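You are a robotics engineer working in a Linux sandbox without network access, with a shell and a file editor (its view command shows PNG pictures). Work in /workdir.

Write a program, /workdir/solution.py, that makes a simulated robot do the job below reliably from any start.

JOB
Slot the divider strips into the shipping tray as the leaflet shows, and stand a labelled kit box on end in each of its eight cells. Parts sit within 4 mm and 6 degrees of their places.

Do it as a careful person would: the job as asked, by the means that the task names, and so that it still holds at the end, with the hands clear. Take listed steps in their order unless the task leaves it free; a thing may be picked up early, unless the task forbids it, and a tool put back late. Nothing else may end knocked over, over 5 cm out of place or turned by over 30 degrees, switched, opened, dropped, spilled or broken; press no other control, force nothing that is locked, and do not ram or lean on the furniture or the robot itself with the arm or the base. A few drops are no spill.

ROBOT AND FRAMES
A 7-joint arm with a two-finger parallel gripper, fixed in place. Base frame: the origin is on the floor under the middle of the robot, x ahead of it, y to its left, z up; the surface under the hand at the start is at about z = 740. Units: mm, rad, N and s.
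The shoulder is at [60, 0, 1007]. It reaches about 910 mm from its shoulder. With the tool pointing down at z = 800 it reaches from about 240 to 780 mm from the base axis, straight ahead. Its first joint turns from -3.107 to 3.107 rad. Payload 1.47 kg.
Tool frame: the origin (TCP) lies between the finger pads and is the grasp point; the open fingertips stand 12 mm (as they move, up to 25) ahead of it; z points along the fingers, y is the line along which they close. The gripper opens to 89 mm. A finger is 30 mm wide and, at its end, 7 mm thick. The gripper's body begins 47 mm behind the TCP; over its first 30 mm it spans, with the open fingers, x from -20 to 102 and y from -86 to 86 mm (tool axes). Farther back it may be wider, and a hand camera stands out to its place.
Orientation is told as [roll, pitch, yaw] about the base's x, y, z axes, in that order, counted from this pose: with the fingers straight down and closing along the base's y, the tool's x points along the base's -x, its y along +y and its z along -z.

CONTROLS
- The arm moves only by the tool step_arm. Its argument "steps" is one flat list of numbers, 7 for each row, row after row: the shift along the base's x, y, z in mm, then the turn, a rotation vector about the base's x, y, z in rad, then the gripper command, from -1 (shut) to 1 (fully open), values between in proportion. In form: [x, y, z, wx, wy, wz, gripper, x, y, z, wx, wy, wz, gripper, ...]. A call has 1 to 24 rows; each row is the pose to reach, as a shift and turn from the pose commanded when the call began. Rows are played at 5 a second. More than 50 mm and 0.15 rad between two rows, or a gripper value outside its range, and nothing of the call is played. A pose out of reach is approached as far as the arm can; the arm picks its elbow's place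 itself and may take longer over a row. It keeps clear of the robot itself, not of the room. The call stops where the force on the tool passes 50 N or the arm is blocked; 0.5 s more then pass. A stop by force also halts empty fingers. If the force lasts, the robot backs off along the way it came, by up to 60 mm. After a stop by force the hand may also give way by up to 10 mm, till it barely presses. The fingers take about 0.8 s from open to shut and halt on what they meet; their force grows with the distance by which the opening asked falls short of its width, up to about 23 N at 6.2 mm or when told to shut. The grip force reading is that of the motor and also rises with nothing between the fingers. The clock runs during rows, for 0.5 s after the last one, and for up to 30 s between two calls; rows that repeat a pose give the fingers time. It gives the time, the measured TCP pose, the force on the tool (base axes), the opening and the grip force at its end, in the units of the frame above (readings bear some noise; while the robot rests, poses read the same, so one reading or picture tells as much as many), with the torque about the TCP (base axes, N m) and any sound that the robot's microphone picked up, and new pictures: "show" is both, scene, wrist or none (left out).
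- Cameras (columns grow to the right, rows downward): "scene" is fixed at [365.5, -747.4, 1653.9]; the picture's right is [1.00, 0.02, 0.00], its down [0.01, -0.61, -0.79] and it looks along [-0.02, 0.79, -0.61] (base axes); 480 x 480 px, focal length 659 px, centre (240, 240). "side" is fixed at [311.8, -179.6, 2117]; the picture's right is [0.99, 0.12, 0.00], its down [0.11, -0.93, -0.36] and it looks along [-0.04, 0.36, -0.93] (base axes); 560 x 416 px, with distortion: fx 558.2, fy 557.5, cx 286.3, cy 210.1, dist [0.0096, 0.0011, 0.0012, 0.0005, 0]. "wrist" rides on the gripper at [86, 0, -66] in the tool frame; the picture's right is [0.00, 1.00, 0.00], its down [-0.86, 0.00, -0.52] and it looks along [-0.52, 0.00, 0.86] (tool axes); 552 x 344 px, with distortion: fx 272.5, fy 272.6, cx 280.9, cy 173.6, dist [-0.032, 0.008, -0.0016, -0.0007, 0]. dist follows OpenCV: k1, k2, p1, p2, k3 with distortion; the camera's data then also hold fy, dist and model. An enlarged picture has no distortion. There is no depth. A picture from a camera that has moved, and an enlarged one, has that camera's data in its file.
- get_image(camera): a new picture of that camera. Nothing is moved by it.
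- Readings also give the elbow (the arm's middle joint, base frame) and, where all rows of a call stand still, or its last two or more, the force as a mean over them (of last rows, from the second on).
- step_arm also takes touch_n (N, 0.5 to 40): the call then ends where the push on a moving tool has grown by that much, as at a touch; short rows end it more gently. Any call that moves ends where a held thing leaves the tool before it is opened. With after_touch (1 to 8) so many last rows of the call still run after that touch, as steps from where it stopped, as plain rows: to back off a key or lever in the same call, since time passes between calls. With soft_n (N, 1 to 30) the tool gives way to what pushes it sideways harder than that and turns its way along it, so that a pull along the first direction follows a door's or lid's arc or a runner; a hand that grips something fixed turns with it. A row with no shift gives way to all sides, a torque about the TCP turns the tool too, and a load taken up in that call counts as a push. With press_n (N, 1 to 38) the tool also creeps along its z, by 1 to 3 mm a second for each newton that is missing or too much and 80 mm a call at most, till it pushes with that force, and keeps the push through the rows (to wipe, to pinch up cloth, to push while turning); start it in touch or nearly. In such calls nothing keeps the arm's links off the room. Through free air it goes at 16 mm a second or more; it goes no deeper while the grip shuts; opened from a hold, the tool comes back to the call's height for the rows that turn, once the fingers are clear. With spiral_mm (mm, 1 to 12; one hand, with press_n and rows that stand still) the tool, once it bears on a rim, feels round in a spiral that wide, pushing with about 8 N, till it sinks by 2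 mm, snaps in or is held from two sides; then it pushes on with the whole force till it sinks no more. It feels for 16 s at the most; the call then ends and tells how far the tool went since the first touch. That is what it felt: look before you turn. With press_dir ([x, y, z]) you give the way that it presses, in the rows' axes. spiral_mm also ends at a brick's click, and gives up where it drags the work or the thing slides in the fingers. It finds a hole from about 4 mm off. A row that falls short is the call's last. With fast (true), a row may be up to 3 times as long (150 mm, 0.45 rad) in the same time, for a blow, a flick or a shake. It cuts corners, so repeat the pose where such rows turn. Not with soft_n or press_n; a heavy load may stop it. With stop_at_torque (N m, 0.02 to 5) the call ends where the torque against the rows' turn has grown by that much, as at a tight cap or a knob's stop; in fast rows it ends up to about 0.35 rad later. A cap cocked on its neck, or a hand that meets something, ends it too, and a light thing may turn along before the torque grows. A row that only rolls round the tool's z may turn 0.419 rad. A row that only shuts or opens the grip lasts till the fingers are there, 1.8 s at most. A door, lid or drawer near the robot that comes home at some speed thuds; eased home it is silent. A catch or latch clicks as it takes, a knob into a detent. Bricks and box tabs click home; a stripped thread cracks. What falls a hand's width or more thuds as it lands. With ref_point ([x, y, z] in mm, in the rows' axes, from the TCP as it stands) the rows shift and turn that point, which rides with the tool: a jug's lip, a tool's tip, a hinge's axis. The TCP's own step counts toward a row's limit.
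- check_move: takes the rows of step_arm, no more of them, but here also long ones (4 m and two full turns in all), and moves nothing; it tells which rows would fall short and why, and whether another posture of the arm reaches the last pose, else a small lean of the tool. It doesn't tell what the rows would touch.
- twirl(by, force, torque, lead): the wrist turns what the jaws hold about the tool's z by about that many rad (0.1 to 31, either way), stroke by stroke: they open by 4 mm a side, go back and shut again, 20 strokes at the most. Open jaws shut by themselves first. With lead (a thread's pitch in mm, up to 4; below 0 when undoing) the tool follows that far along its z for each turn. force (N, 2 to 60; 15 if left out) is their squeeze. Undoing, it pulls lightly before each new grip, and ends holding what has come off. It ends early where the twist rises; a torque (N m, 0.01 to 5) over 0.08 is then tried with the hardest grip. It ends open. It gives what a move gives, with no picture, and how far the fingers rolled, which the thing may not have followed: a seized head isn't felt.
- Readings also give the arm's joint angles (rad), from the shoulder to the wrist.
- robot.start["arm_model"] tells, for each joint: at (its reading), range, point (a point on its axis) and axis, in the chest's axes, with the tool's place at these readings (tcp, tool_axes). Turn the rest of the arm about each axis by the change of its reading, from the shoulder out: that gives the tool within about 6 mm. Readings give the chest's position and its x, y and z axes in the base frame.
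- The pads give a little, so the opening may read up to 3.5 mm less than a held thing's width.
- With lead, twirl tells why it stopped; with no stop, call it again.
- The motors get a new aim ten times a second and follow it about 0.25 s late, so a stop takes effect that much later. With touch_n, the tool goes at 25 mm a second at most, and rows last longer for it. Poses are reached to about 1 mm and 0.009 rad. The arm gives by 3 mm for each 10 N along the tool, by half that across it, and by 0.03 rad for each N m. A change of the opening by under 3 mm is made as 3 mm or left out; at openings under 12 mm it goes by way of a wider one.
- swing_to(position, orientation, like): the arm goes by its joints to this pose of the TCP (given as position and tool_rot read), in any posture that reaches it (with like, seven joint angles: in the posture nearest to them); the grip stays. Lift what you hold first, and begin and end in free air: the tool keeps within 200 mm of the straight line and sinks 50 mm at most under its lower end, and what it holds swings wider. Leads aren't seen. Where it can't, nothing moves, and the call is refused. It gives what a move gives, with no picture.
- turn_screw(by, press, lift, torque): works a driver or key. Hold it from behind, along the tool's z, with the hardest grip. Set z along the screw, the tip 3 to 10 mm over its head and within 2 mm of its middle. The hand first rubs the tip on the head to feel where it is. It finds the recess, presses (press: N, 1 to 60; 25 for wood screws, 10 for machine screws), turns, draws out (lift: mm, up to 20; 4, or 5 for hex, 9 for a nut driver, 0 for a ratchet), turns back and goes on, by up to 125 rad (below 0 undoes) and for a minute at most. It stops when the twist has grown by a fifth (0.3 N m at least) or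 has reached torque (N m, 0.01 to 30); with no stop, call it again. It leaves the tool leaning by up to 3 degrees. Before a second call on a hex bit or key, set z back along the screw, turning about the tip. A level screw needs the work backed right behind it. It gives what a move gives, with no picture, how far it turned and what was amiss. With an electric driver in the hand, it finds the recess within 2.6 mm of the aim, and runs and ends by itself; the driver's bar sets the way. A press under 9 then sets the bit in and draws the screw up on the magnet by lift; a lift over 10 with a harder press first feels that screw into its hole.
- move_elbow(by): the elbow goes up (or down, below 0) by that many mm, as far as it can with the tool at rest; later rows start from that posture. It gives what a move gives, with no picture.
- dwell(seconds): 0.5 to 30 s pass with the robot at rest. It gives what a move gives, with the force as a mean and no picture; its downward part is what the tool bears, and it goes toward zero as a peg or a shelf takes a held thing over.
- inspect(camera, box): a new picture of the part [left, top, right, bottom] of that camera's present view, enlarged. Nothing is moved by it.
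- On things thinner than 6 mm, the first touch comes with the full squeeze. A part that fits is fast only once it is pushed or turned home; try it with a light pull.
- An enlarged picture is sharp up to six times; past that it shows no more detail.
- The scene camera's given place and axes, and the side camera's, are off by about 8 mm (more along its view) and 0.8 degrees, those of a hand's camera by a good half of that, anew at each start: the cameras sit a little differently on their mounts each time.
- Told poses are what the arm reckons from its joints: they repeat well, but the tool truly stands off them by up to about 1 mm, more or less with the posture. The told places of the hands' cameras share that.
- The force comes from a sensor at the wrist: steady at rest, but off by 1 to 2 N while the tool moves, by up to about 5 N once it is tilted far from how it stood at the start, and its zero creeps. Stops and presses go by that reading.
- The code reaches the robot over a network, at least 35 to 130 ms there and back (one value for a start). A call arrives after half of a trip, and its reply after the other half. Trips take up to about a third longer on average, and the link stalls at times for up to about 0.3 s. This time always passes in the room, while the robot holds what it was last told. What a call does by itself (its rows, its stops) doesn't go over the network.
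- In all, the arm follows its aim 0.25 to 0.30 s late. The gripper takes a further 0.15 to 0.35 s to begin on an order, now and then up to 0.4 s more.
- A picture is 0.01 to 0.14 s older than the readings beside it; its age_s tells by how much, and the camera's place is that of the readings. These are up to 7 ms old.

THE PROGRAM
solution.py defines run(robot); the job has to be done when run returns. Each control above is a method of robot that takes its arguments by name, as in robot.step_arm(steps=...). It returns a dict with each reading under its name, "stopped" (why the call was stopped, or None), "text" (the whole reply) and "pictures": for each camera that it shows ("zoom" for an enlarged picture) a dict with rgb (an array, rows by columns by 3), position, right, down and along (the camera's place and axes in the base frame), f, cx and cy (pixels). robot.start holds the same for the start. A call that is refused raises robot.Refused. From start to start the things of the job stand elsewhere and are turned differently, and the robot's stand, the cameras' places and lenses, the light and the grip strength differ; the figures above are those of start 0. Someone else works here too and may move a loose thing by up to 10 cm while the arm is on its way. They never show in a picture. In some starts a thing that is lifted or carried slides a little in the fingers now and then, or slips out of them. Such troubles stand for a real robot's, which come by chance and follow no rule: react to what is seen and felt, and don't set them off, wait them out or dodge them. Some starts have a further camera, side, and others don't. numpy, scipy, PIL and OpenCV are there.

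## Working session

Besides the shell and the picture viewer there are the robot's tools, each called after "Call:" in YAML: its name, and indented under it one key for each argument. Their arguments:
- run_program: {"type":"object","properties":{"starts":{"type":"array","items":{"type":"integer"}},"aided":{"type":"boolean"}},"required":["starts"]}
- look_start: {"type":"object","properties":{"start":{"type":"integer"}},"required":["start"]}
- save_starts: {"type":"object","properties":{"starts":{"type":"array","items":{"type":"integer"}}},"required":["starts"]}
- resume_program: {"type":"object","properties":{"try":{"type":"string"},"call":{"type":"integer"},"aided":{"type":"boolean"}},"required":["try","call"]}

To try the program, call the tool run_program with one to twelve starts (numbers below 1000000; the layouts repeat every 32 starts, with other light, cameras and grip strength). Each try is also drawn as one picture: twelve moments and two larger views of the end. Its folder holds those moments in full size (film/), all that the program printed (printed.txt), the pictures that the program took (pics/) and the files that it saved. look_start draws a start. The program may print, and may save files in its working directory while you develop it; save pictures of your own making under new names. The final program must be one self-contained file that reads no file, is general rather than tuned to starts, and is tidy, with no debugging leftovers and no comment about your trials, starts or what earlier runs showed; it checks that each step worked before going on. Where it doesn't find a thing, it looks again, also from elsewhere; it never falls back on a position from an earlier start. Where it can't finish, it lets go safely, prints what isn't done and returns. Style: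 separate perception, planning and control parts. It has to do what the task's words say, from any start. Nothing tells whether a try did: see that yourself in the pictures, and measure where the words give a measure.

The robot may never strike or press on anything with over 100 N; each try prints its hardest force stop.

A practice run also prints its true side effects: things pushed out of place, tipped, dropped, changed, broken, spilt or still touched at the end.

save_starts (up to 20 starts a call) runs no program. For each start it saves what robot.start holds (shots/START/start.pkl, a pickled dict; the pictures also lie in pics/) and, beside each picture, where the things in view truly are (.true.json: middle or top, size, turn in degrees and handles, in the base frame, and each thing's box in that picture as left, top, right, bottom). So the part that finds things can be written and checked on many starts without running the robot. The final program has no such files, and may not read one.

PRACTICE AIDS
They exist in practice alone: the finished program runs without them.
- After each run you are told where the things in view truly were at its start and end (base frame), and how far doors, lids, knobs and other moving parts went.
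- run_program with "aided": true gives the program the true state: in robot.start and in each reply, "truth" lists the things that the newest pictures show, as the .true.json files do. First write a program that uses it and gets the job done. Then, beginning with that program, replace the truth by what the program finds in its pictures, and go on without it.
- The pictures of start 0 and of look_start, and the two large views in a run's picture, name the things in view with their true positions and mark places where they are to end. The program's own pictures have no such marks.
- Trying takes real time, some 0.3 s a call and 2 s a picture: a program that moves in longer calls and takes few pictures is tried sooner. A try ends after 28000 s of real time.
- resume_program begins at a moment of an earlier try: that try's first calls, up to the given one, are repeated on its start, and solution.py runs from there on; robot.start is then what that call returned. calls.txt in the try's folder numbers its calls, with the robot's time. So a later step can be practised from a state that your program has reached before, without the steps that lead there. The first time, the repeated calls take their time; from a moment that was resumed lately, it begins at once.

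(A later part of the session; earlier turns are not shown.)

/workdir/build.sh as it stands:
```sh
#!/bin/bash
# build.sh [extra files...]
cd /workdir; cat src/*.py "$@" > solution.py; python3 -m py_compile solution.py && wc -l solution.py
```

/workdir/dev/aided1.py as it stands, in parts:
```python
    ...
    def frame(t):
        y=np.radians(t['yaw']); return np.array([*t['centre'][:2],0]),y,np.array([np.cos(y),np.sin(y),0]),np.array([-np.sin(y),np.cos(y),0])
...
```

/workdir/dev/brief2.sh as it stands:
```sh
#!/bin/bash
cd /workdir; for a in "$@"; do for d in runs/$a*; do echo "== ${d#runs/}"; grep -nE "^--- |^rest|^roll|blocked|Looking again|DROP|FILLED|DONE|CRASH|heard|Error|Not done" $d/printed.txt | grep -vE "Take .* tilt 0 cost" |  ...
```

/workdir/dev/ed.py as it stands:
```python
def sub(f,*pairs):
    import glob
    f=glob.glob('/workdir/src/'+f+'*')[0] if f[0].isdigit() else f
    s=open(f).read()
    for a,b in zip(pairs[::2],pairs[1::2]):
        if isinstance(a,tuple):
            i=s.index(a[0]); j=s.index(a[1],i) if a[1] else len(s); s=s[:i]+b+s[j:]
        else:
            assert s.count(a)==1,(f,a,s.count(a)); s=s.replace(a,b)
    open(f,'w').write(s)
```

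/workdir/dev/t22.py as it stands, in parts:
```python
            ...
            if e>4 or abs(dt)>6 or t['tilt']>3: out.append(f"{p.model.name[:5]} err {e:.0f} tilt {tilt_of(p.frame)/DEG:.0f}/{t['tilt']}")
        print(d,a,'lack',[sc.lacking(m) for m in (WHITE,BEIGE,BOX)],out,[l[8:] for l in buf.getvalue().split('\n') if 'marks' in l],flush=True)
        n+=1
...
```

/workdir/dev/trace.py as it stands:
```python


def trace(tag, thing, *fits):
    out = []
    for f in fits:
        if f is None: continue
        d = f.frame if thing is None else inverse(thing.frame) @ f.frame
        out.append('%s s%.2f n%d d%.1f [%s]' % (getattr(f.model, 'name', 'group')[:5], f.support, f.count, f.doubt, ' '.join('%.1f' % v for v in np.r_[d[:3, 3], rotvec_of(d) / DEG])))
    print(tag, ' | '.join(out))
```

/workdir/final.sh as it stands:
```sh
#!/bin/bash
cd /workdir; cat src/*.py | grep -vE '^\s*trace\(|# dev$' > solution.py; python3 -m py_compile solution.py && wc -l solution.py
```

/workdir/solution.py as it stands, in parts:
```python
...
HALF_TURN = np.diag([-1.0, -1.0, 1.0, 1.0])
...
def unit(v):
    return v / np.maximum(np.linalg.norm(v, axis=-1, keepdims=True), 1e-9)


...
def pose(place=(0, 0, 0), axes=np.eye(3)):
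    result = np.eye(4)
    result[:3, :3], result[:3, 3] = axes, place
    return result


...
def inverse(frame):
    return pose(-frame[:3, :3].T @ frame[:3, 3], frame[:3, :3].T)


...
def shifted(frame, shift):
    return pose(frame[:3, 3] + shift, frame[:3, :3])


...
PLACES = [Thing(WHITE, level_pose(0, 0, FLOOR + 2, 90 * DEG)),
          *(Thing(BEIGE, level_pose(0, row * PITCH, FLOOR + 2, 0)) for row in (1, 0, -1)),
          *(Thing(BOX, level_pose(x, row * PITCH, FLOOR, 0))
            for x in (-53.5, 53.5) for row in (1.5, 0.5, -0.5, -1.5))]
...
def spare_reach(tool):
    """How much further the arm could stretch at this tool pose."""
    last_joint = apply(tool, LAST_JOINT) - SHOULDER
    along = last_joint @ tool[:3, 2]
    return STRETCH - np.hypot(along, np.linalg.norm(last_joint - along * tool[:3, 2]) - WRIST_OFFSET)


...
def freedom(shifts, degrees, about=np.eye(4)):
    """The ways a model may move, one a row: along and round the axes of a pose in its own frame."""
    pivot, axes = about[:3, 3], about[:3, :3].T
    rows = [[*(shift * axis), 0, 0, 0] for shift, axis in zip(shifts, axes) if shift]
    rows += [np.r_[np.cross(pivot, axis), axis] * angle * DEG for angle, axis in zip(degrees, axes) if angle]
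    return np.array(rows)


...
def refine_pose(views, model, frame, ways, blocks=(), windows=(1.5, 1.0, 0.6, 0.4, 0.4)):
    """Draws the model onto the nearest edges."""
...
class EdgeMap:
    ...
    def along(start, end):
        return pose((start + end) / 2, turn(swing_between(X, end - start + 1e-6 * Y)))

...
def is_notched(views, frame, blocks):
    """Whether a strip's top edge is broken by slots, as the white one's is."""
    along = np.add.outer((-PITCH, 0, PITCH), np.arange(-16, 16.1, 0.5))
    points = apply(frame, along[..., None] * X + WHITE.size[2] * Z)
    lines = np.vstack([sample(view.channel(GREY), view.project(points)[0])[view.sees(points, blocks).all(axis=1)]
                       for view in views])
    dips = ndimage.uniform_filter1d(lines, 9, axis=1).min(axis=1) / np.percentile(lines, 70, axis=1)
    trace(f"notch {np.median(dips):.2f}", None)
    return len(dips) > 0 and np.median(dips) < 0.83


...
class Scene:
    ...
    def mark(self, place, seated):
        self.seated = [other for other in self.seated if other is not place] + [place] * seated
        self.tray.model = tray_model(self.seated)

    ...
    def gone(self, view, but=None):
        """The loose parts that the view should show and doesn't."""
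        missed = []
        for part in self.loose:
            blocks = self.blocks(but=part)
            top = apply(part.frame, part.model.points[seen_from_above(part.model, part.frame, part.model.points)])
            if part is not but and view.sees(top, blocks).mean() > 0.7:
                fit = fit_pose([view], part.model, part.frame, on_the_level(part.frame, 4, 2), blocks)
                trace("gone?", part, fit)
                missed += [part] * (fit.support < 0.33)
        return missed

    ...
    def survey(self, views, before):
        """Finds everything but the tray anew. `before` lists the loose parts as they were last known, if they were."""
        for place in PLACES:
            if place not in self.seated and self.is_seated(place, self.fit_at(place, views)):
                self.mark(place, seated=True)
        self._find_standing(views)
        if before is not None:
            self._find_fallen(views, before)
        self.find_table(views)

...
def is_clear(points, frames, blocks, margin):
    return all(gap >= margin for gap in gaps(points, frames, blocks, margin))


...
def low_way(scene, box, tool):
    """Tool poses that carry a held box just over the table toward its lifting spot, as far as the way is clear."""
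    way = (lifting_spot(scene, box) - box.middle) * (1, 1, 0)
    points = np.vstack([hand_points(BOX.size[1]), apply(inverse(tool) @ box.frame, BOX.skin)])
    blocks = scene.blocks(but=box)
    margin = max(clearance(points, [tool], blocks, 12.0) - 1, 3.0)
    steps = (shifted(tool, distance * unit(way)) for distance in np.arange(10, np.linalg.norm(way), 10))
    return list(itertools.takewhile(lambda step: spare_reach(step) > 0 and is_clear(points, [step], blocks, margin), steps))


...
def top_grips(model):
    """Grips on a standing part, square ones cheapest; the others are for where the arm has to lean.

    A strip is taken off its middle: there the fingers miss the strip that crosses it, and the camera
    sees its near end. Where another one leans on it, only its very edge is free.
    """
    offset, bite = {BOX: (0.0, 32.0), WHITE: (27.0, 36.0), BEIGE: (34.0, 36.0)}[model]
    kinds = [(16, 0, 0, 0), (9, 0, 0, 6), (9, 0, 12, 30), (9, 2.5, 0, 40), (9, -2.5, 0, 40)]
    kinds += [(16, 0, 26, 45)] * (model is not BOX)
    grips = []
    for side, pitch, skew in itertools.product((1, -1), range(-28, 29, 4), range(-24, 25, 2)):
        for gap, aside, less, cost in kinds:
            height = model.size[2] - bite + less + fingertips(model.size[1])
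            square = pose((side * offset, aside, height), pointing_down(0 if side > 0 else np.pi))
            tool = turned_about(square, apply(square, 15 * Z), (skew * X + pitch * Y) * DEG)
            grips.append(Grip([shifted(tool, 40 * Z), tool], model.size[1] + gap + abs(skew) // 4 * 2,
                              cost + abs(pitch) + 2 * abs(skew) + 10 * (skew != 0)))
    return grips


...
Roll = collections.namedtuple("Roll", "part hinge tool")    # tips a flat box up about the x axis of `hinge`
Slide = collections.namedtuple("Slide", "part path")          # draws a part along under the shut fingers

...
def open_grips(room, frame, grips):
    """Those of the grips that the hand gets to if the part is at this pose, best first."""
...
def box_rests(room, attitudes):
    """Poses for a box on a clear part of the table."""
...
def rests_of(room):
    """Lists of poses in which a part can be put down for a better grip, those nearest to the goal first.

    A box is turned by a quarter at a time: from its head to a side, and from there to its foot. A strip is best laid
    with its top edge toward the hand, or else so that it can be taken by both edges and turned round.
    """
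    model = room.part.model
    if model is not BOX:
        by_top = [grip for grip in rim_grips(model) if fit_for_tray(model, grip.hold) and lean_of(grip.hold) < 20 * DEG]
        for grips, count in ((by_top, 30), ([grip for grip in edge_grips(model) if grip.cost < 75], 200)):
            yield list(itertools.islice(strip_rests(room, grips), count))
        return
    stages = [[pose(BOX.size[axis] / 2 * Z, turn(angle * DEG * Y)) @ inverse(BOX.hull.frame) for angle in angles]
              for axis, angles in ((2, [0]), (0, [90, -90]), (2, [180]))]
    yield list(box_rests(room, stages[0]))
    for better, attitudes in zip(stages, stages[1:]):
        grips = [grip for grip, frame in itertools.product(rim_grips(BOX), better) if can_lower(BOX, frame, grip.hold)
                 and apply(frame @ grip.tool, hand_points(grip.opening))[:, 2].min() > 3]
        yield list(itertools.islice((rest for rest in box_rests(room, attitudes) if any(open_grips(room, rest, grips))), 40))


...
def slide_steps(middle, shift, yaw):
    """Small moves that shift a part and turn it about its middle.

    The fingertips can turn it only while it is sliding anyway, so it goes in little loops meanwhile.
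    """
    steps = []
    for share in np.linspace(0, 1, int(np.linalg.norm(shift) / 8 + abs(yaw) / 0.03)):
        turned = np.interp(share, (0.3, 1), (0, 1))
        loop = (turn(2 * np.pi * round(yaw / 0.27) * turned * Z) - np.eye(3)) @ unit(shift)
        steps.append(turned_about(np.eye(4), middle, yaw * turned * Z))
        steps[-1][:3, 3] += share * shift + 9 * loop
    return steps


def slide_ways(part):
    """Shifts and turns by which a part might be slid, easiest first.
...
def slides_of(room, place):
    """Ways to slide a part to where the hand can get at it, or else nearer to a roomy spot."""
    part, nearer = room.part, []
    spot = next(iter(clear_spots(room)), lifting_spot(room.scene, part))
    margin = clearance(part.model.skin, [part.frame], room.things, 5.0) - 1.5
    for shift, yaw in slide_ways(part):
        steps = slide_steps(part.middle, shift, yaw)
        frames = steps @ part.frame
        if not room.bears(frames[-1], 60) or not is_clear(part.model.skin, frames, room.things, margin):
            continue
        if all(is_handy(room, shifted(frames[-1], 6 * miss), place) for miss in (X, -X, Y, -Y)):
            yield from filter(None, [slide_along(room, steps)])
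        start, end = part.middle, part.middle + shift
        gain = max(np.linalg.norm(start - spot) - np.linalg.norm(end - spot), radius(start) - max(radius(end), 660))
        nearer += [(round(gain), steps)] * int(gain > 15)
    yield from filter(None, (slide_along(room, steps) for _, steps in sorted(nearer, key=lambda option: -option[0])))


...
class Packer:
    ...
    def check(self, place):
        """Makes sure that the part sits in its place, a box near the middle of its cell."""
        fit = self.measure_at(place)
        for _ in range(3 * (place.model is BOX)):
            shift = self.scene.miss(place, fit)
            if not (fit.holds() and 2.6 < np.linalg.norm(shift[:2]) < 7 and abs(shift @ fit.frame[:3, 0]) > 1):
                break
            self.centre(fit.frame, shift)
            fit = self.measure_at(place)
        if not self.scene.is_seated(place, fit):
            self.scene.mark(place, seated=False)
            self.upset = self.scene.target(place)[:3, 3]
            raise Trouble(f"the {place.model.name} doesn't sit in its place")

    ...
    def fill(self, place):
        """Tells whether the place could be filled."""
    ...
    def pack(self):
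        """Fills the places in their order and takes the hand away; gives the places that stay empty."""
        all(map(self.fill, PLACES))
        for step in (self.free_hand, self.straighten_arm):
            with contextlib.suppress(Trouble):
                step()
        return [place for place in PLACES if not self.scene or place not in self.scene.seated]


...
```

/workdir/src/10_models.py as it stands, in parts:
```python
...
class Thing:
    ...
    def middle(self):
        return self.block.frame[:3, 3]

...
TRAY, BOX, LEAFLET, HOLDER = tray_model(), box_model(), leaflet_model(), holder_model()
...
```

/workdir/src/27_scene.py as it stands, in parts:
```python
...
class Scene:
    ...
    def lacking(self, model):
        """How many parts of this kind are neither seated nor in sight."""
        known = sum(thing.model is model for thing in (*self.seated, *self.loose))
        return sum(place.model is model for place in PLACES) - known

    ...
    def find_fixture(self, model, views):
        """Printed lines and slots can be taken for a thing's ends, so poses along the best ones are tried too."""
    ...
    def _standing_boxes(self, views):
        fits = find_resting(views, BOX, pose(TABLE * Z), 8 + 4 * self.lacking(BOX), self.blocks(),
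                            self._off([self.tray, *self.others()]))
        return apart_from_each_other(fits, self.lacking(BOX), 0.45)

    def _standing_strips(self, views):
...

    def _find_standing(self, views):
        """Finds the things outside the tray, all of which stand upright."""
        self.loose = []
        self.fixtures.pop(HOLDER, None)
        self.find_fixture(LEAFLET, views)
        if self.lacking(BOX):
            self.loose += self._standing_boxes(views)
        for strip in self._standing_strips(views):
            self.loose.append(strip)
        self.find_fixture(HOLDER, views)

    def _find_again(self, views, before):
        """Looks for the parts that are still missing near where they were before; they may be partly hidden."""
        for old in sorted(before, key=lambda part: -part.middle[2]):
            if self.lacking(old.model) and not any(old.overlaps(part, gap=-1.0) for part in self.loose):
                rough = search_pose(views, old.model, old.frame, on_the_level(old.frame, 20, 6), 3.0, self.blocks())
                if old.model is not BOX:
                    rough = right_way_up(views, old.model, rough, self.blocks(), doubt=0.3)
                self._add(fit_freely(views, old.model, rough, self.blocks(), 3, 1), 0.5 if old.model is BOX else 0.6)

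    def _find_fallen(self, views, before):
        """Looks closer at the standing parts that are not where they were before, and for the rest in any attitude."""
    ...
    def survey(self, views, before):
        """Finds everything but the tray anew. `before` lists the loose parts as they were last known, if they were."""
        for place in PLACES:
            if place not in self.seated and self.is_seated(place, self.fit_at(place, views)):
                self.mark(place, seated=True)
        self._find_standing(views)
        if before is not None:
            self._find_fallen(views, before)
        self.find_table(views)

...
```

Call:
resume_program:
  try: "064_start115"
  call: 134
  aided: true

```text
start 115: the program ran to its end; ended at 935 s after 284 calls; force stops 0; side effects: none; picture: runs/065_start115/film.png
truly, at the start (base frame, mm): shipping tray middle [446.0, 300.0, 775.0], turned -43.0 degrees; white divider strip middle [556.0, 61.0, 789.0], turned -66.0 degrees; beige divider strip middle [611.0, 85.0, 789.0], turned -66.0 degrees; beige divider strip middle [666.0, 109.0, 789.0], turned -66.0 degrees; beige divider strip middle [721.0, 133.0, 789.0], turned -66.0 degrees; labelled kit box middle [236.0, 378.0, 815.0], turned -49.0 degrees; labelled kit box middle [281.0, 451.0, 815.0], turned -45.0 degrees; labelled kit box middle [324.0, 502.0, 815.0], turned -45.0 degrees; labelled kit box middle [475.0, 554.0, 815.0], turned -23.0 degrees; labelled kit box middle [116.0, 458.0, 815.0], turned -45.0 degrees; labelled kit box middle [157.0, 558.0, 815.0], turned -49.0 degrees; labelled kit box middle [227.0, 582.0, 815.0], turned -49.0 degrees; labelled kit box middle [350.0, 646.0, 815.0], turned -50.0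 degrees
truly, at the end (base frame, mm): shipping tray middle [447.0, 299.0, 775.0], turned -43.0 degrees; white divider strip middle [447.0, 299.0, 791.0], turned 47.0 degrees; beige divider strip middle [482.0, 335.0, 791.0], turned -43.0 degrees; beige divider strip middle [413.0, 262.0, 791.0], turned 137.0 degrees; beige divider strip middle [448.0, 299.0, 791.0], turned -43.0 degrees; labelled kit box middle [236.0, 378.0, 815.0], turned -49.0 degrees; labelled kit box middle [281.0, 451.0, 815.0], turned -45.0 degrees; labelled kit box middle [324.0, 502.0, 815.0], turned -45.0 degrees; labelled kit box middle [475.0, 554.0, 815.0], turned -23.0 degrees; labelled kit box middle [116.0, 458.0, 815.0], turned -45.0 degrees; labelled kit box middle [157.0, 558.0, 815.0], turned -49.0 degrees; labelled kit box middle [227.0, 582.0, 815.0], turned -49.0 degrees; labelled kit box middle [350.0, 646.0, 815.0], turned -50.0 degrees; strip holder middle [641.0, 99.0, 751.0], turned -66.0 degrees; leaflet middle [738.0, 362.0, 873.0], turned -46.0 degrees
```

```bash
cd /workdir && dev/brief2.sh 065; head -24 runs/065_start115/printed.txt | cut -c1-200
```

```text
== 065_start115
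105:FILLED 2
106:--- place 3 Take [709.27 120.22 763.63] tilt 90 cost 68 open 89.0 depth 10 lean 0 
111:Looking again: the fingers met something on their way to the beige strip.
152:--- place 3 Take [709.14 120.24 763.63] tilt 90 cost 68 open 89.0 depth 10 lean 0 
158:Looking again: the fingers met something on their way to the beige strip.
196:--- place 3 Take [709.23 120.14 763.59] tilt 90 cost 82 open 89.0 depth 10 lean 0 
202:Looking again: the fingers met something on their way to the beige strip.
239:--- place 3 Slide [709.07 120.18 763.74] tilt 90 
282:--- place 3 Take [718.46 144.79 763.47] tilt 90 cost 105 open 89.0 depth 1 lean 0 
295:rest [219.75 411.73 892.  ] tilt 90 lean 0 
305:--- place 3 Take [239.02 372.49 892.  ] tilt 90 cost 16 open 26.0 depth None lean 90 
339:FILLED 3
resumed 064_start115 134
  #135 t268 [458.6, 260.1, 1110.3] [0.0, 0.0, 2.396] [0.5, 0.2, -0.1] 88.8 
  #136 t272 [415.9, 275.8, 1110.0] [-0.002, -0.002, -0.911] [0.7, -0.1, 0.0] 88.8 
  #137 t275 [657.4, 137.3, 1024.0] [0.0, -0.002, -0.522] [0.3, 0.0, 0.0] 88.8 
  #139 t278 [707.0, 57.9, 1022.1] [0.002, 0.501, -1.391] [0.6, 0.1, 0.4] 88.8 
  #141 t280 [707.0, 58.0, 1027.1] [0.002, 0.501, -1.391] [0.4, 0.1, 0.1] 88.8 
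  #142 t283 [728.4, 120.4, 1026.9] [0.0, 0.071, -2.965] [0.4, 0.3, 0.0] 88.8 
  #144 t287 [712.5, 30.5, 1011.3] [0.002, -0.197, 1.751] [0.3, -0.5, 0.0] 88.8 
  #146 t289 [710.7, 30.5, 1058.9] [-0.049, -0.194, 1.759] [0.2, 0.1, 0.1] 88.8 
  #147 t294 [571.6, -227.3, 1058.7] [-0.004, 0.302, -1.955] [0.3, 0.0, 0.0] 88.8 
  #149 t297 [619.1, -38.8, 1059.4] [0.002, 0.297, -1.616] [0.4, 0.3, 0.2] 88.8 
  #151 t299 [598.4, 152.2, 1059.0] [0.0, 0.3, -1.267] [0.3, 0.1, 0.2] 88.8 
  #153 t302 [514.8, 326.6, 1058.7] [-0.001, 0.3, -0.916] [0.3, -0.1, -0.2] 88.8 
  #155 t304 [375.8, 461.9, 1059.0] [-0.004, 0.302, -0.576] [0.5, 0.0, 0.0] 88.8 
  #157 t307 [201.0, 541.6, 1058.5] [0.002, 0.299, -0.218] [0.2, 0.1, -0.1] 88.8 
  #159 t309 [8.5, 557.9, 1059.4] [0.0, 0.3, 0.115] [0.6, 0.1, -0.1] 88.8 
find tray tray s0.92 n1861 d0.1 [-0.5 -0.0 0.0 0.0 0.0 -0.0]
at place beige s0.14 n78 d0.9 [2.4 -3.6 3.0 -1.0 -1.7 2.5]
at place beige s0.19 n99 d1.1 [3.1 -4.8 6.4 0.3 -1.4 1.0]
at place kit b s0.27 n181 d2.5 [-1.1 -5.8 -6.5 -0.9 -0.9 -0.1]
at place kit b s0.16 n92 d2.4 [5.3 3.9 -11.6 -1.1 0.2 -0.2]
at place kit b s0.10 n51 d2.7 [13.1 1.0 -9.6 0.1 -2.9 2.7]
at place kit b s0.18 n104 d2.1 [8.6 -1.9 8.7 -0.7 -0.2 2.4]
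at place kit b s0.20 n162 d2.1 [-7.7 -6.3 10.1 -1.2 1.4 -0.1]
```

```bash
cd /workdir && grep -nE "fixture|^--- " runs/065_start115/printed.txt | grep -v leafl | cut -c1-120; sed -n 106,112p runs/065_start115/printed.txt | cut -c1-170; grep -nE "fixture|^--- " runs/064_start112/printed.txt | grep -v leafl | head -12 | cut -c1-120
```

```text
31:fixture strip s0.75 n742 d0.1 [638.5 96.6 740.0 0.0 0.0 113.5]
35:--- place 2 Take [726.06 134.9  789.  ] tilt 0 cost 45 open 20.0 depth None lean 0 
92:fixture 
106:--- place 3 Take [709.27 120.22 763.63] tilt 90 cost 68 open 89.0 depth 10 lean 0 
146:fixture 
152:--- place 3 Take [709.14 120.24 763.63] tilt 90 cost 68 open 89.0 depth 10 lean 0 
190:fixture 
196:--- place 3 Take [709.23 120.14 763.59] tilt 90 cost 82 open 89.0 depth 10 lean 0 
233:fixture strip s0.62 n736 d0.2 [640.5 97.5 740.0 0.0 0.0 -66.6]
239:--- place 3 Slide [709.07 120.18 763.74] tilt 90 
278:fixture strip s0.62 n738 d0.2 [640.7 98.1 740.0 0.0 0.0 -66.5]
282:--- place 3 Take [718.46 144.79 763.47] tilt 90 cost 105 open 89.0 depth 1 lean 0 
305:--- place 3 Take [239.02 372.49 892.  ] tilt 90 cost 16 open 26.0 depth None lean 90 
--- place 3 Take [709.27 120.22 763.63] tilt 90 cost 68 open 89.0 depth 10 lean 0 
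  #222 t476 [703.8, 117.7, 861.4] [-0.202, -0.002, 1.977] [0.5, -0.2, -0.1] 88.8 
confirm beige s0.98 n142 d0.2 [-0.9 -0.0 -0.2 0.0 -0.1 0.0]
  #224 t478 [703.0, 118.7, 821.2] [-0.202, -0.002, 1.977] [0.4, -0.3, 0.2] 88.8 
  #225 t481 [703.1, 118.1, 782.9] [-0.202, 0.005, 1.977] [0.5, -0.1, 0.7] 88.8 row 2: the force on the tool changed by as much a
Looking again: the fingers met something on their way to the beige strip.
  #226 t482 [703.1, 118.1, 783.0] [-0.202, 0.007, 1.977] [0.5, -0.2, 0.3] 88.8 
40:fixture strip s0.87 n430 d0.2 [689.8 130.2 740.0 0.0 0.0 166.9]
43:--- place 0 Take [669.68  42.58 789.  ] tilt 0 cost 0 open 20.0 depth None lean 0 
80:--- place 1 Take [710.33 217.74 789.  ] tilt 0 cost 0 open 20.0 depth None lean 0 
138:--- place 2 Take [696.79 159.12 789.  ] tilt 0 cost 0 open 20.0 depth None lean 0 
184:fixture 
189:--- place 2 Take [682.99  99.78 789.  ] tilt 0 cost 0 open 20.0 depth None lean 0 
219:--- place 3 Take [707.96 207.02 764.63] tilt 90 cost 68 open 89.0 depth 10 lean 0 
255:fixture strip s0.63 n673 d0.2 [669.8 43.4 740.0 0.0 0.0 167.0]
261:--- place 3 Take [707.78 206.79 764.45] tilt 90 cost 136 open 89.0 depth 1 lean 0 
283:--- place 3 Take [237.37 397.91 892.  ] tilt 90 cost 16 open 26.0 depth None lean 90 
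314:--- place 4 Take [353.42 509.81 815.  ] tilt 0 cost 0 open 58.0 depth None lean 0 
342:--- place 5 Take [291.24 448.3  815.  ] tilt 0 cost 0 open 58.0 depth None lean 0 
```

```bash
cd /workdir && python3 - <<'E'
exec(open('/workdir/dev/ed.py').read())
sub('27', ("    def _find_standing(self, views):", "    def _find_again"), '''    def _find_standing(self, views):
        """Finds the parts that stand upright outside the tray."""
        self.loose = []
        if self.lacking(BOX):
            self.loose += self._standing_boxes(views)
        for strip in self._standing_strips(views):
            self.loose.append(strip)

''', """        self._find_standing(views)
        if before is not None:
            self._find_fallen(views, before)
""", """        self.find_fixture(LEAFLET, views)
        self._find_standing(views)
        if before is not None:
            self._find_fallen(views, before)
        self.find_fixture(HOLDER, views)
""")
sub('dev/t22.py', "print(d,a,'lack'", "H=sc.fixtures.get(HOLDER); print(d,a,H and H.middle[:2].round(),'lack'")
E
grep -n "pop(HOLDER" keep/*/27_scene.py; timeout 550 python3 dev/t22.py 064_start112:2 064_start115:2 064_start114:1
```

```text
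keep/src_045/27_scene.py:166:        self.fixtures.pop(HOLDER, None)
keep/src_053/27_scene.py:173:        self.fixtures.pop(HOLDER, None)
keep/src_059/27_scene.py:173:        self.fixtures.pop(HOLDER, None)
keep/src_063b/27_scene.py:173:        self.fixtures.pop(HOLDER, None)
064_start112 132 [690. 129.] lack [0, 0, 0] ['beige err 1 tilt 90/90'] ['2.84 -0.41 ']
064_start112 194 [689. 129.] lack [0, 0, 0] ['beige err 1 tilt 90/90'] ['0.00 0.00 ', '2.84 -0.42 ']
064_start115 74 [639.  96.] lack [0, 0, 0] ['beige err 3 tilt 0/4', 'beige err 1 tilt 48/46'] ['0.00 0.00 ', '2.69 -0.43 ']
064_start114 127 [599.  96.] lack [0, 0, 0] [] ['0.23 -0.09 ']
```

```bash
cd /workdir && cat src/00_geometry.py src/15_hand.py src/20_fit.py
```

```text
"""Slots four divider strips into a shipping tray and stands a kit box in each of its eight cells.

The file has five parts: geometry and part models, perception, planning, control, and the job
that ties them together. Lengths are in mm, angles in rad, poses are 4 x 4 matrices.
"""
import collections
import contextlib
import copy
import functools
import itertools

import cv2
import numpy as np
from scipy import ndimage
from scipy.interpolate import interp1d
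from scipy.optimize import least_squares
from scipy.spatial import ConvexHull
from scipy.spatial.transform import Rotation, Slerp

# ======================================================================================
# Geometry
# ======================================================================================

X, Y, Z = np.eye(3)
DEG = np.pi / 180
HALF_TURN = np.diag([-1.0, -1.0, 1.0, 1.0])


def wrap(angle):
    return (angle + np.pi) % (2 * np.pi) - np.pi


def unit(v):
    return v / np.maximum(np.linalg.norm(v, axis=-1, keepdims=True), 1e-9)


def turn(rotvec):
    return Rotation.from_rotvec(rotvec).as_matrix()


def rotvec_of(matrix):
    return Rotation.from_matrix(matrix[:3, :3]).as_rotvec()


def swing_between(a, b):
    """The least turn (rotation vector) that takes one direction to another."""
    axis = np.cross(a, b)
    return unit(axis) * np.arctan2(np.linalg.norm(axis), a @ b)


def pose(place=(0, 0, 0), axes=np.eye(3)):
    result = np.eye(4)
    result[:3, :3], result[:3, 3] = axes, place
    return result


def level_pose(x, y, z, yaw):
    return pose((x, y, z), turn(Z * yaw))


def inverse(frame):
    return pose(-frame[:3, :3].T @ frame[:3, 3], frame[:3, :3].T)


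def apply(frame, points):
    return np.asarray(points, float) @ frame[:3, :3].T + frame[:3, 3]


def shifted(frame, shift):
    return pose(frame[:3, 3] + shift, frame[:3, :3])


def turned_about(frame, point, rotvec):
    rotation = turn(rotvec)
    return pose(point - rotation @ point, rotation) @ frame


def nudged(frame, step):
    """The pose after a small shift (step[:3]) and turn (step[3:]) along its own axes."""
    return frame @ pose(step[:3], turn(step[3:]))


def yaw_of(frame):
    return np.arctan2(frame[1, 0], frame[0, 0])


def tilt_of(frame):
    return np.arccos(np.clip(frame[2, 2], -1, 1))


def apart(a, b):
    """Distance and angle between two poses."""
    return np.linalg.norm(a[:3, 3] - b[:3, 3]), np.linalg.norm(rotvec_of(inverse(a) @ b))


def is_near(a, b, distance, degrees):
    return np.all(np.less(apart(a, b), (distance, degrees * DEG)))


def depth_inside(outline, points):
    """How far points lie inside a convex outline on the level."""
    return -(points[..., :2] @ outline.equations[:, :2].T + outline.equations[:, 2]).max(axis=-1)


class Block:
    """A cuboid, given by the pose of its middle and its half sizes."""

    def __init__(self, frame, half):
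        self.frame, self.half = frame, np.asarray(half, float)

    @classmethod
    def between(cls, low, high):
        low, high = np.asarray(low, float), np.asarray(high, float)
        return cls(pose((low + high) / 2), np.abs(high - low) / 2)

    def at(self, frame):
        return Block(frame @ self.frame, self.half)

    def grown(self, margin):
        return Block(self.frame, self.half + margin)

    def corners(self):
        return apply(self.frame, np.array(list(itertools.product((-1, 1), repeat=3))) * self.half)

    def skin(self, spacing, edges_only=False):
        """Points spread over the faces."""
        ticks = [np.linspace(-h, h, int(np.ceil(2 * h / spacing)) + 1) for h in self.half]
        points = np.stack(np.meshgrid(*ticks), axis=-1).reshape(-1, 3)
        return apply(self.frame, points[np.isclose(np.abs(points), self.half).sum(axis=1) > edges_only])

    def distance(self, points):
        """How far points lie outside (above 0) or inside (below 0)."""
        excess = np.abs(apply(inverse(self.frame), points)) - self.half
        return np.linalg.norm(np.maximum(excess, 0), axis=-1) + np.minimum(excess.max(axis=-1), 0)

    def hides(self, points, eye):
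        """Which of the points it hides from the eye."""
        back = inverse(self.frame)
        start = apply(back, points)
        ray = apply(back, eye) - start
        ray[np.abs(ray) < 1e-9] = 1e-9
        a, b = (-self.half - start) / ray, (self.half - start) / ray
        enter, leave = np.minimum(a, b).max(axis=-1), np.maximum(a, b).min(axis=-1)
        return (enter < leave) & (leave > 0) & (enter < 1)


# ======================================================================================
# Model of the arm and the hand
# ======================================================================================

SHOULDER = np.array([60.0, 0.0, 1007.0])
UPPER_ARM, FOREARM, WRIST_OFFSET, FOREARM_KINK = 298.0, 351.0, 76.0, 12.75 * DEG
STRETCH = UPPER_ARM + FOREARM - 5
LAST_JOINT = -247.0 * Z   # in the tool frame
PADS = pose(12 * Z)       # the middle of the pads, in the tool frame
TWIST_LIMIT = 155 * DEG
FULL_OPENING = 89.0
MAST_BEARING = 97 * DEG   # beyond this, the elbow comes near the mast on the robot's stand


def fingertips(opening):
    """How far the fingertips stand ahead of the TCP; the fingers swing on 55 mm links."""
    return np.sqrt(55 ** 2 - (opening / 2 - 9) ** 2) - 30


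def finger_blocks(opening):
    """The fingers in the tool frame: their thin ends, their shanks and their knuckles."""
    tip, inside = fingertips(opening), opening / 2
    return [Block.between((-half_width, side * inside, tip - start), (half_width, side * (inside + thick), tip - end))
            for side in (-1, 1)
            for half_width, thick, start, end in ((15, 7, 0, 7), (16, 12, 7, 40), (20, 32, 40, 75))]


def body_blocks(opening):
    """The fingers' links, the gripper's body, the camera and the wrist, in the tool frame."""
    links = opening / 2 + 42
    return [Block.between((-20, -links, -110), (20, links, -47)), Block.between((-40, -65, -175), (40, 65, -77)),
            Block.between((20, -48, -110), (108, 48, -47)), Block.between((-50, -50, -300), (50, 50, -175))]


@functools.lru_cache
def hand_points(opening):
    return np.vstack([block.skin(7.0) for block in finger_blocks(opening)]
                     + [block.skin(*how) for block in body_blocks(opening) for how in ((20.0,), (7.0, True))])


def arm_blocks(tool, elbow):
    """The column, the upper arm and the forearm, roughly."""
    joints = [np.r_[SHOULDER[:2], TABLE], SHOULDER, np.asarray(elbow), apply(tool, LAST_JOINT)]
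    return [Block(pose((a + b) / 2, turn(swing_between(Z, b - a))), (65, 65, np.linalg.norm(b - a) / 2 + 50))
            for a, b in zip(joints, joints[1:])]


def pointing_down(heading):
    """Tool axes with the fingers straight down and the camera's side toward `heading`."""
    return turn(Z * heading) @ np.diag([1.0, -1.0, -1.0])


def lean_and_heading(tool):
    """Splits a tool's orientation into a lean (rotation vector) and the heading before that lean."""
    lean = swing_between(-Z, tool[:3, 2])
    return lean, yaw_of(turn(-lean) @ tool[:3, :3])


def bearing(point):
    return np.arctan2(point[1] - SHOULDER[1], point[0] - SHOULDER[0])


def radius(point):
    return np.hypot(point[0] - SHOULDER[0], point[1] - SHOULDER[1])


def polar(angle, distance, height):
    return np.array([SHOULDER[0] + distance * np.cos(angle), SHOULDER[1] + distance * np.sin(angle), height])


def lean_of(tool):
    return np.pi - tilt_of(tool)


def twist(tool):
    """How far the last joint is wound from the middle of its range, if the tool doesn't lean much."""
    return wrap(lean_and_heading(tool)[1] - bearing(apply(tool, LAST_JOINT)))


def spare_reach(tool):
    """How much further the arm could stretch at this tool pose."""
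    last_joint = apply(tool, LAST_JOINT) - SHOULDER
    along = last_joint @ tool[:3, 2]
    return STRETCH - np.hypot(along, np.linalg.norm(last_joint - along * tool[:3, 2]) - WRIST_OFFSET)


class Posture:
    """The arm at a tool pose, with its elbow up and in its upright plane."""

    def __init__(self, tool):
        axis, last_joint = tool[:3, 2], apply(tool, LAST_JOINT) - SHOULDER
        forearm = unit(last_joint)
        for _ in range(4):
            out = unit(forearm - (forearm @ axis) * axis)
            wrist = last_joint - WRIST_OFFSET * out
            span, ahead = np.clip(np.linalg.norm(wrist), 100, STRETCH), unit(wrist * (1, 1, 0))
            slope = (np.arctan2(wrist[2], wrist @ ahead) - FOREARM_KINK
                     - np.arccos((FOREARM ** 2 + span ** 2 - UPPER_ARM ** 2) / (2 * FOREARM * span)))
            forearm = np.cos(slope) * ahead + np.sin(slope) * Z
        # Points along the forearm's middle; it bulges to one side at the wrist.
        spine = SHOULDER + wrist - np.outer((0, 60, 120, 180), forearm)
        self.spine = np.vstack([spine, spine[:2] + 36 * np.cross(axis, out)])
        bend = np.arccos(forearm @ axis)
        roll = np.arccos(np.clip(unit(np.cross(forearm, axis)) @ np.cross(Z, ahead), -1, 1))
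        wound = twist(tool) + wrap(np.arctan2(np.cross(tool[:3, 0], out) @ axis, out @ tool[:3, 0]) - twist(tool))
        self.easy = (np.linalg.norm(wrist) < STRETCH and wrist @ ahead > 200 and bearing(spine[0]) < MAST_BEARING
                     and 25 * DEG < bend < 165 * DEG and roll < 125 * DEG
                     and max(abs(wound), abs(twist(tool))) < TWIST_LIMIT)


# ======================================================================================
# Perception: pictures, and fitting a model to them
# ======================================================================================

class View:
    """An undistorted picture with its camera. `mount` corrects the camera's told pose."""

    def __init__(self, picture, mount, screens=()):
        self.rgb = np.asarray(picture["rgb"], np.float32)
        axes = np.column_stack([picture[key] for key in ("right", "down", "along")])
        self.told = pose(picture["position"], Rotation.from_matrix(axes).as_matrix())
        self.focal, self.centre = picture["f"], np.array([picture["cx"], picture["cy"]]) - 0.5
        self.mount, self.screens = mount, list(screens)
        self._channels, self._edges = {}, {}

    @property
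    def camera(self):
        return self.told @ self.mount

    def project(self, points):
        """Pixels and depths of points."""
        local = apply(inverse(self.camera), points)
        depth = np.maximum(local[..., 2], 1.0)
        return self.centre + self.focal * local[..., :2] / depth[..., None], depth

    def rays(self, pixels):
        flat = (pixels - self.centre) / self.focal
        return np.concatenate([flat, np.ones_like(flat[..., :1])], axis=-1) @ self.camera[:3, :3].T

    def on_level(self, pixels, height):
        """Where the pixels' rays meet a level plane."""
        rays, eye = self.rays(pixels), self.camera[:3, 3]
        return eye + rays * (height - eye[2]) / np.minimum(rays[..., 2:], -1e-3)

    def open_pixels(self):
        """A mask of the pixels that the hand doesn't hide, less the picture's border."""
        mask = np.zeros(self.rgb.shape[:2], np.uint8)
        mask[2:-2, 2:-2] = 1
        for block in self.screens:
            cv2.fillConvexPoly(mask, cv2.convexHull(np.int32(self.project(block.corners())[0])), 0)
        return mask > 0

    def sees(self, points, blocks=(), border=3):
        """Which points lie in the picture and are hidden neither by the hand nor by the blocks."""
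        pixels, depth = self.project(points)
        limit = np.array(self.rgb.shape[1::-1]) - 1 - border
        seen = (depth > 20) & (pixels > border).all(axis=-1) & (pixels < limit).all(axis=-1)
        for block in (*self.screens, *blocks):
            seen[seen] = ~block.hides(points[seen], self.camera[:3, 3])
        return seen

    def channel(self, weights):
        """A mix of the colours, scaled so that it doesn't depend on the exposure."""
        if weights not in self._channels:
            level = np.percentile(self.rgb[::4, ::4].mean(axis=2), 80) + 5
            self._channels[weights] = self.rgb @ np.float32(weights) / np.float32(level)
        return self._channels[weights]

    def edges(self, weights):
        if weights not in self._edges:
            self._edges[weights] = EdgeMap(self, weights)
        return self._edges[weights]


def sample(image, pixels):
    """The image's values at an array of pixels with two leading axes."""
    pixels = pixels.astype(np.float32)
    return cv2.remap(image, pixels[..., 0], pixels[..., 1], cv2.INTER_LINEAR,
                     borderMode=cv2.BORDER_REPLICATE)


class Scan:
    """How much a picture looks like a model's edges along short lines across each of them."""

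    STEP = 0.5        # pixels between samples
    CONTRAST = 0.03   # change of brightness per pixel that counts as half an edge

    def __init__(self, view, model, frame, reach, blocks=()):
        self.view = view
        points = apply(frame, model.points)
        own = [block.grown(-0.3).at(frame) for block in model.opaque]
        shown = np.sum(model.facing * (apply(inverse(frame), view.camera[:3, 3]) - model.points), axis=1) >= 0
        self.index = np.flatnonzero(shown & view.sees(points, [*own, *blocks]))
        if not len(self.index):
            return
        points, axes = points[self.index], frame[:3, :3]
        self.pixels, depth = view.project(points)
        self.scale = view.focal / depth

        def motion(shift):
            return (view.project(points + 0.01 * shift)[0] - self.pixels) / 0.01

        run = motion(model.tangents[self.index] @ axes.T)
        normal = unit(run[:, ::-1] * [1, -1])
        across = np.sum(motion(model.across[self.index] @ axes.T) * normal, axis=1)
        self.normal = normal * np.where(across < 0, -1, 1)[:, None]
        moves = [*axes.T, *(np.cross(axis, points - frame[:3, 3]) for axis in axes.T)]
        self.slope = np.column_stack([np.sum(motion(m / 50) * 50 * self.normal, axis=1) for m in moves])
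        widths, self.weights = model.widths[self.index], np.float32(model.weights[self.index])
        half_width = np.where(widths > 0, np.hypot(widths * self.scale + np.abs(across), 2.0) / 2, 0)
        self.middle = int(np.clip(reach * np.median(self.scale), 4, 120) / self.STEP)
        self.response = self._respond(view.channel(model.channel), run * min(model.spacing, 4) / 3,
                                      half_width, model.kinds[self.index] != EITHER)

    def _respond(self, image, run, half_width, signed):
        pad = int(half_width.max() / self.STEP) + 8
        offsets = np.arange(-self.middle - pad, self.middle + pad + 1) * self.STEP
        line = self.pixels[:, None] + offsets[:, None] * self.normal[:, None]
        profile = np.mean([sample(image, line + k * run[:, None]) for k in (-1, -0.5, 0, 0.5, 1)], axis=0)
        rise = ndimage.gaussian_filter1d(profile, 0.8 / self.STEP, axis=1, order=1) / self.STEP
        rise[~signed] = np.abs(rise[~signed])
        columns, rows = np.meshgrid(np.arange(pad, len(offsets) - pad), np.arange(len(rise)))
        shift = half_width[:, None] / self.STEP
        up = np.maximum(sample(rise, np.dstack([columns - shift, rows])), 0)
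        down = np.maximum(-sample(rise, np.dstack([columns + shift, rows])), 0)
        strength = np.where(shift > 0, np.sqrt(up * down), up)
        return strength / (strength + self.CONTRAST)

    def scores(self, steps, slack):
        """The summed response for each of many small moves of the model."""
        size = 2 * int(slack * np.median(self.scale) / self.STEP) + 1
        spread = ndimage.maximum_filter1d(self.response ** 2, size, axis=1)
        spread = np.pad(ndimage.uniform_filter1d(spread, size, axis=1), ((0, 0), (1, 1)))
        totals = []
        for some in np.array_split(np.float32(steps), len(steps) // 2000 + 1):
            columns = np.rint(np.float32(self.slope / self.STEP) @ some.T).astype(np.int32)
            columns = np.clip(columns + self.middle + 1, 0, spread.shape[1] - 1)
            totals.append(self.weights @ np.take_along_axis(spread, columns, axis=1))
        return np.concatenate(totals)

    def peaks(self, window):
        """For each point, the offset (pixels) and strength of the best edge near it."""
        r = self.response
        offsets = (np.arange(r.shape[1]) - self.middle) * self.STEP
        is_peak = np.pad((r[:, 1:-1] > r[:, :-2]) & (r[:, 1:-1] >= r[:, 2:]), ((0, 0), (1, 1)))
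        best = np.argmax(r ** 2 * is_peak * np.exp(-0.5 * (offsets / window[:, None]) ** 2), axis=1)
        best, rows = np.clip(best, 1, r.shape[1] - 2), np.arange(len(r))
        before, top, after = r[rows, best - 1], r[rows, best], r[rows, best + 1]
        fine = np.clip(0.5 * (before - after) / np.minimum(before - 2 * top + after, -1e-6), -1, 1)
        return offsets[best] + fine * self.STEP, top * is_peak[rows, best]


class Fit:
    """A model's pose, with the share and number of its visible points that the pictures confirm.

    `doubt` is how far (mm) the model could shift before the pictures would speak against it.
    """

    def __init__(self, model, frame, support=0.0, count=0, doubt=np.inf, matches=()):
        self.model, self.frame, self.support, self.count = model, frame, support, count
        self.doubt, self.matches = doubt, matches
        self.merit = count * (support - 0.25)

    def holds(self, support=0.5, doubt=1.5):
        return self.support >= support and self.count >= 25 and self.doubt <= doubt


def freedom(shifts, degrees, about=np.eye(4)):
    """The ways a model may move, one a row: along and round the axes of a pose in its own frame."""
    pivot, axes = about[:3, 3], about[:3, :3].T
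    rows = [[*(shift * axis), 0, 0, 0] for shift, axis in zip(shifts, axes) if shift]
    rows += [np.r_[np.cross(pivot, axis), axis] * angle * DEG for angle, axis in zip(degrees, axes) if angle]
    return np.array(rows)


def on_the_level(frame, shift, degrees):
    """The freedom of a thing that can only slide and turn on what it rests on."""
    return freedom((shift, shift, 0), (0, 0, degrees), pose(axes=frame[:3, :3].T))


def scans_of(views, model, frame, reach, blocks):
    scans = [Scan(view, piece, frame, reach, blocks) for view in views for piece in model.pieces]
    return [scan for scan in scans if len(scan.index)]


def search_pose(views, model, frame, ways, grain, blocks=()):
    """Tries a grid of poses, `grain` mm apart and within `ways` of the given one; gives the best."""
    travel = np.linalg.norm(ways[:, None, :3] + np.cross(ways[:, None, 3:], model.points), axis=2).max(axis=1)
    scans = scans_of(views, model, frame, np.linalg.norm(travel) + grain, blocks)
    if not scans:
        return frame
    ticks = [np.arange(-count, count + 1) / max(count, 1) for count in np.int32(travel / grain)]
    shares = np.stack(np.meshgrid(*ticks), axis=-1).reshape(-1, len(ways))
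    total = sum(scan.scores(shares @ ways, grain / 2) for scan in scans)
    return nudged(frame, shares[np.argmax(total * (1 - 0.01 * np.linalg.norm(shares, axis=1)))] @ ways)


def refine_pose(views, model, frame, ways, blocks=(), windows=(1.5, 1.0, 0.6, 0.4, 0.4)):
    """Draws the model onto the nearest edges."""
    moved = np.zeros(len(ways))
    for window in windows:
        scans = scans_of(views, model, frame, 3 * window, blocks)
        if not scans:
            return Fit(model, frame)
        gates = [np.hypot(window * scan.scale, 0.9) for scan in scans]
        found = [scan.peaks(gate) for scan, gate in zip(scans, gates)]
        offset, strength = (np.concatenate(column) for column in zip(*found))
        gate, slope = np.concatenate(gates), np.vstack([scan.slope for scan in scans]) @ ways.T
        weight = np.concatenate([scan.weights for scan in scans])
        weight = weight * strength ** 2 / (1 + (offset / gate) ** 2) ** 2 / gate ** 2
        stiffness = slope.T @ (slope * weight[:, None]) + np.eye(len(ways))
        step = np.linalg.solve(stiffness, slope.T @ (weight * offset) - moved)
        frame, moved = nudged(frame, step @ ways), moved + step
    level_shifts = (frame[:3, :3] @ ways[:, :3].T)[:2]
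    doubt = np.sqrt(np.trace(level_shifts @ np.linalg.solve(stiffness, level_shifts.T)))
    matches = []
    for scan, limit, (shift, power) in zip(scans, gates, found):
        good = (np.abs(shift) < limit) & (power > 0.3)
        pixels = scan.pixels + scan.normal * shift[:, None]
        matches.append((scan.view, scan.index[good], pixels[good], scan.normal[good]))
    count = sum(len(match[1]) for match in matches)
    return Fit(model, frame, count / len(offset), count, doubt, matches)


def fit_pose(views, model, frame, ways, blocks=(), grain=1.5):
    return refine_pose(views, model, search_pose(views, model, frame, ways, grain, blocks), ways, blocks)


def calibrate_mount(views, tray, blocks=()):
    """Finds how the hand's camera sits on its mount from several views of the tray.

    Gives the mount and the tray's pose, or None if too few of the views show the tray well.
    """
    matches = []
    for view in views:
        rough = search_pose([view], TRAY, tray, freedom((16, 16, 12), (0, 0, 2)), 2.0, blocks)
        fit = refine_pose([view], TRAY, rough, freedom((9, 9, 9), (1, 1, 2)), blocks)
        if fit.support > 0.5 and fit.count > 100:
            matches += fit.matches
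    if len(matches) < 3:
        return None
    start = views[0].mount

    def unpack(values):
        return nudged(start, values[:6]), nudged(tray, [*values[6:9], 0, 0, values[9]])

    def errors(values):
        mount, frame = unpack(values)
        wobbles = values[10:].reshape(-1, 6)
        parts = [mount[:3, 3] / [5, 5, 8], rotvec_of(mount) / (0.6 * DEG), [(frame[2, 3] - TABLE) / 0.7],
                 (wobbles / [0.4, 0.4, 0.4, 0.001, 0.001, 0.001]).ravel()]
        for (view, index, pixels, normal), wobble in zip(matches, wobbles):
            view.mount = nudged(mount, wobble)
            seen = view.project(apply(frame, TRAY.points[index]))[0]
            parts.append(np.sum((seen - pixels) * normal, axis=1))
        return np.concatenate(parts)

    result = least_squares(errors, np.zeros(10 + 6 * len(matches)), x_scale="jac")
    mount, frame = unpack(result.x)
    for view in views:
        view.mount = mount
    return mount, frame


def calibrate_fixed(views, things):
    """The move that takes a fixed camera from its told pose to its true one, or None; the first view is a wide one."""
    group, camera = Group(things), views[0].told
    middle = pose(group.points.mean(axis=0), camera[:3, :3])
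    frame = search_pose(views[:1], group, np.eye(4), freedom((75, 75, 0), (0, 0, 2.5), middle), 4.0)
    frame = search_pose(views, group, frame, freedom((5, 5, 30), (0, 0, 0.7), middle), 2.0)
    fit = refine_pose(views, group, frame, freedom((8, 8, 14), (1, 1, 1), middle), (), (3, 2, 1.5, 1, 0.6, 0.4, 0.4))
    trace("fixed camera", None, fit)
    return inverse(fit.frame) if fit.support > 0.55 and fit.count > 400 else None
```

```bash
cd /workdir && ./final.sh && awk 'length>120 {print FILENAME": "FNR": "length}' solution.py | wc -l; awk 'length>120 {print FNR": "$0}' solution.py; python3 -m pyflakes solution.py 2>&1 | head; python3 - <<'E'
import ast,re,collections
s=open('/workdir/solution.py').read(); t=ast.parse(s)
names=[]
for n in ast.walk(t):
    if isinstance(n,(ast.FunctionDef,ast.ClassDef)): names.append(n.name)
for n in t.body:
    if isinstance(n,ast.Assign):
        names+=[x.id for tt in n.targets for x in ast.walk(tt) if isinstance(x,ast.Name)]
    if isinstance(n,(ast.Import,ast.ImportFrom)): names+=[(a.asname or a.name) for a in n.names]
print([n for n in names if len(re.findall(r'\b'+n+r'\b',s))<2])
E
```

```text
2272 solution.py
6
191:         moved.tangents, moved.across, moved.facing = np.array([self.tangents, self.across, self.facing]) @ frame[:3, :3].T
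896:             for slide, way in itertools.product(np.unique(np.round(lack / 8 * np.array([-1, 0, 1]))), (np.eye(4), HALF_TURN)):
906:     return refine_pose(views, model, frame, freedom([shift] * 3, [degrees] * 3, middle), blocks, (2.5, 1.5, 1.0, 0.6, 0.4))
1273:     return list(itertools.takewhile(lambda step: spare_reach(step) > 0 and is_clear(points, [step], blocks, margin), steps))
1316:     along, up = ((-16, -8, 0, 8, 16), (40, 58, 75, 92, 110, 128)) if model is BOX else ((-95, -45, 45, 95), (10, 30, 58, 78))
1512:         yield list(itertools.islice((rest for rest in box_rests(room, attitudes) if any(open_grips(room, rest, grips))), 40))
python3.13: No module named pyflakes
[]
```

```bash
cd /workdir && python3 - <<'E'
exec(open('/workdir/dev/ed.py').read())
sub('10', """        moved.tangents, moved.across, moved.facing = np.array([self.tangents, self.across, self.facing]) @ frame[:3, :3].T
""", """        directions = np.array([self.tangents, self.across, self.facing])
        moved.tangents, moved.across, moved.facing = directions @ frame[:3, :3].T
""")
sub('25', """            for slide, way in itertools.product(np.unique(np.round(lack / 8 * np.array([-1, 0, 1]))), (np.eye(4), HALF_TURN)):
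                guesses.append(spins @ (pose(4 * slide * X) @ way @ inverse(along(start, end))))
""", """            slides = 4 * np.unique(np.round(lack / 8 * np.array([-1, 0, 1])))
            for slide, way in itertools.product(slides, (np.eye(4), HALF_TURN)):
                guesses.append(spins @ (pose(slide * X) @ way @ inverse(along(start, end))))
""", """    return refine_pose(views, model, frame, freedom([shift] * 3, [degrees] * 3, middle), blocks, (2.5, 1.5, 1.0, 0.6, 0.4))
""", """    ways = freedom([shift] * 3, [degrees] * 3, middle)
    return refine_pose(views, model, frame, ways, blocks, (2.5, 1.5, 1.0, 0.6, 0.4))
""")
sub('30', ("    steps = (shifted(tool, distance * unit(way))", None), """    steps = []
    for distance in np.arange(10, np.linalg.norm(way), 10):
        step = shifted(tool, distance * unit(way))
        if spare_reach(step) <= 0 or not is_clear(points, [step], blocks, margin):
            break
        steps.append(step)
    return steps


""")
sub('33', """    along, up = ((-16, -8, 0, 8, 16), (40, 58, 75, 92, 110, 128)) if model is BOX else ((-95, -45, 45, 95), (10, 30, 58, 78))
""", """    along = (-16, -8, 0, 8, 16) if model is BOX else (-95, -45, 45, 95)
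    up = (40, 58, 75, 92, 110, 128) if model is BOX else (10, 30, 58, 78)
""", """    kinds += [(16, 0, 26, 45)] * (model is not BOX)
""", """    if model is not BOX:
        kinds.append((16, 0, 26, 45))
""")
sub('36', """        yield list(itertools.islice((rest for rest in box_rests(room, attitudes) if any(open_grips(room, rest, grips))), 40))
""", """        rests = (rest for rest in box_rests(room, attitudes) if any(open_grips(room, rest, grips)))
        yield list(itertools.islice(rests, 40))
""", """("Slide", "part path")          #""", """("Slide", "part path")        #""",
"""        nearer += [(round(gain), steps)] * int(gain > 15)
""", """        if gain > 15:
            nearer.append((round(gain), steps))
""")
sub('27', """                missed += [part] * (fit.support < 0.33)
""", """                if fit.support < 0.33:
                    missed.append(part)
""", """        self.seated = [other for other in self.seated if other is not place] + [place] * seated
""", """        self.seated = [other for other in self.seated if other is not place] + ([place] if seated else [])
""", """    trace(f"notch {np.median(dips):.2f}", None)
""", "")
sub('50', """        all(map(self.fill, PLACES))
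""", """        for place in PLACES:
            if not self.fill(place):
                break
""", "for _ in range(3 * (place.model is BOX)):", "for _ in range(3 if place.model is BOX else 0):")
E
./final.sh && awk 'length>120' solution.py | wc -l; cat dev/final.py; ./build.sh dev/trace.py dev/harness.py
```

```text
2287 solution.py
0
exec(open('/workdir/dev/util.py').read())
def plainlog(d): return pickle.load(open(f'/workdir/runs/{d}/log.pkl','rb'))
if __name__=='__main__':
  for d in sys.argv[1:]:
    log=plainlog(d)
    T=[r['truth'] for n,k,r in log if r.get('truth')][-1]
    if d==sys.argv[1]: print(T[0]); print(T[-1]); print([t for t in T if 'box' in t['name']][0])
    tr=[t for t in T if 'tray' in t['name']][0]; F=tpose(tr)
    print(d,' '.join('(%.1f %.1f %.1f)'%tuple(apply(inverse(F),t['centre'])) for t in T if 'box' in t['name'] or 'divider' in t['name']))
2377 solution.py
```

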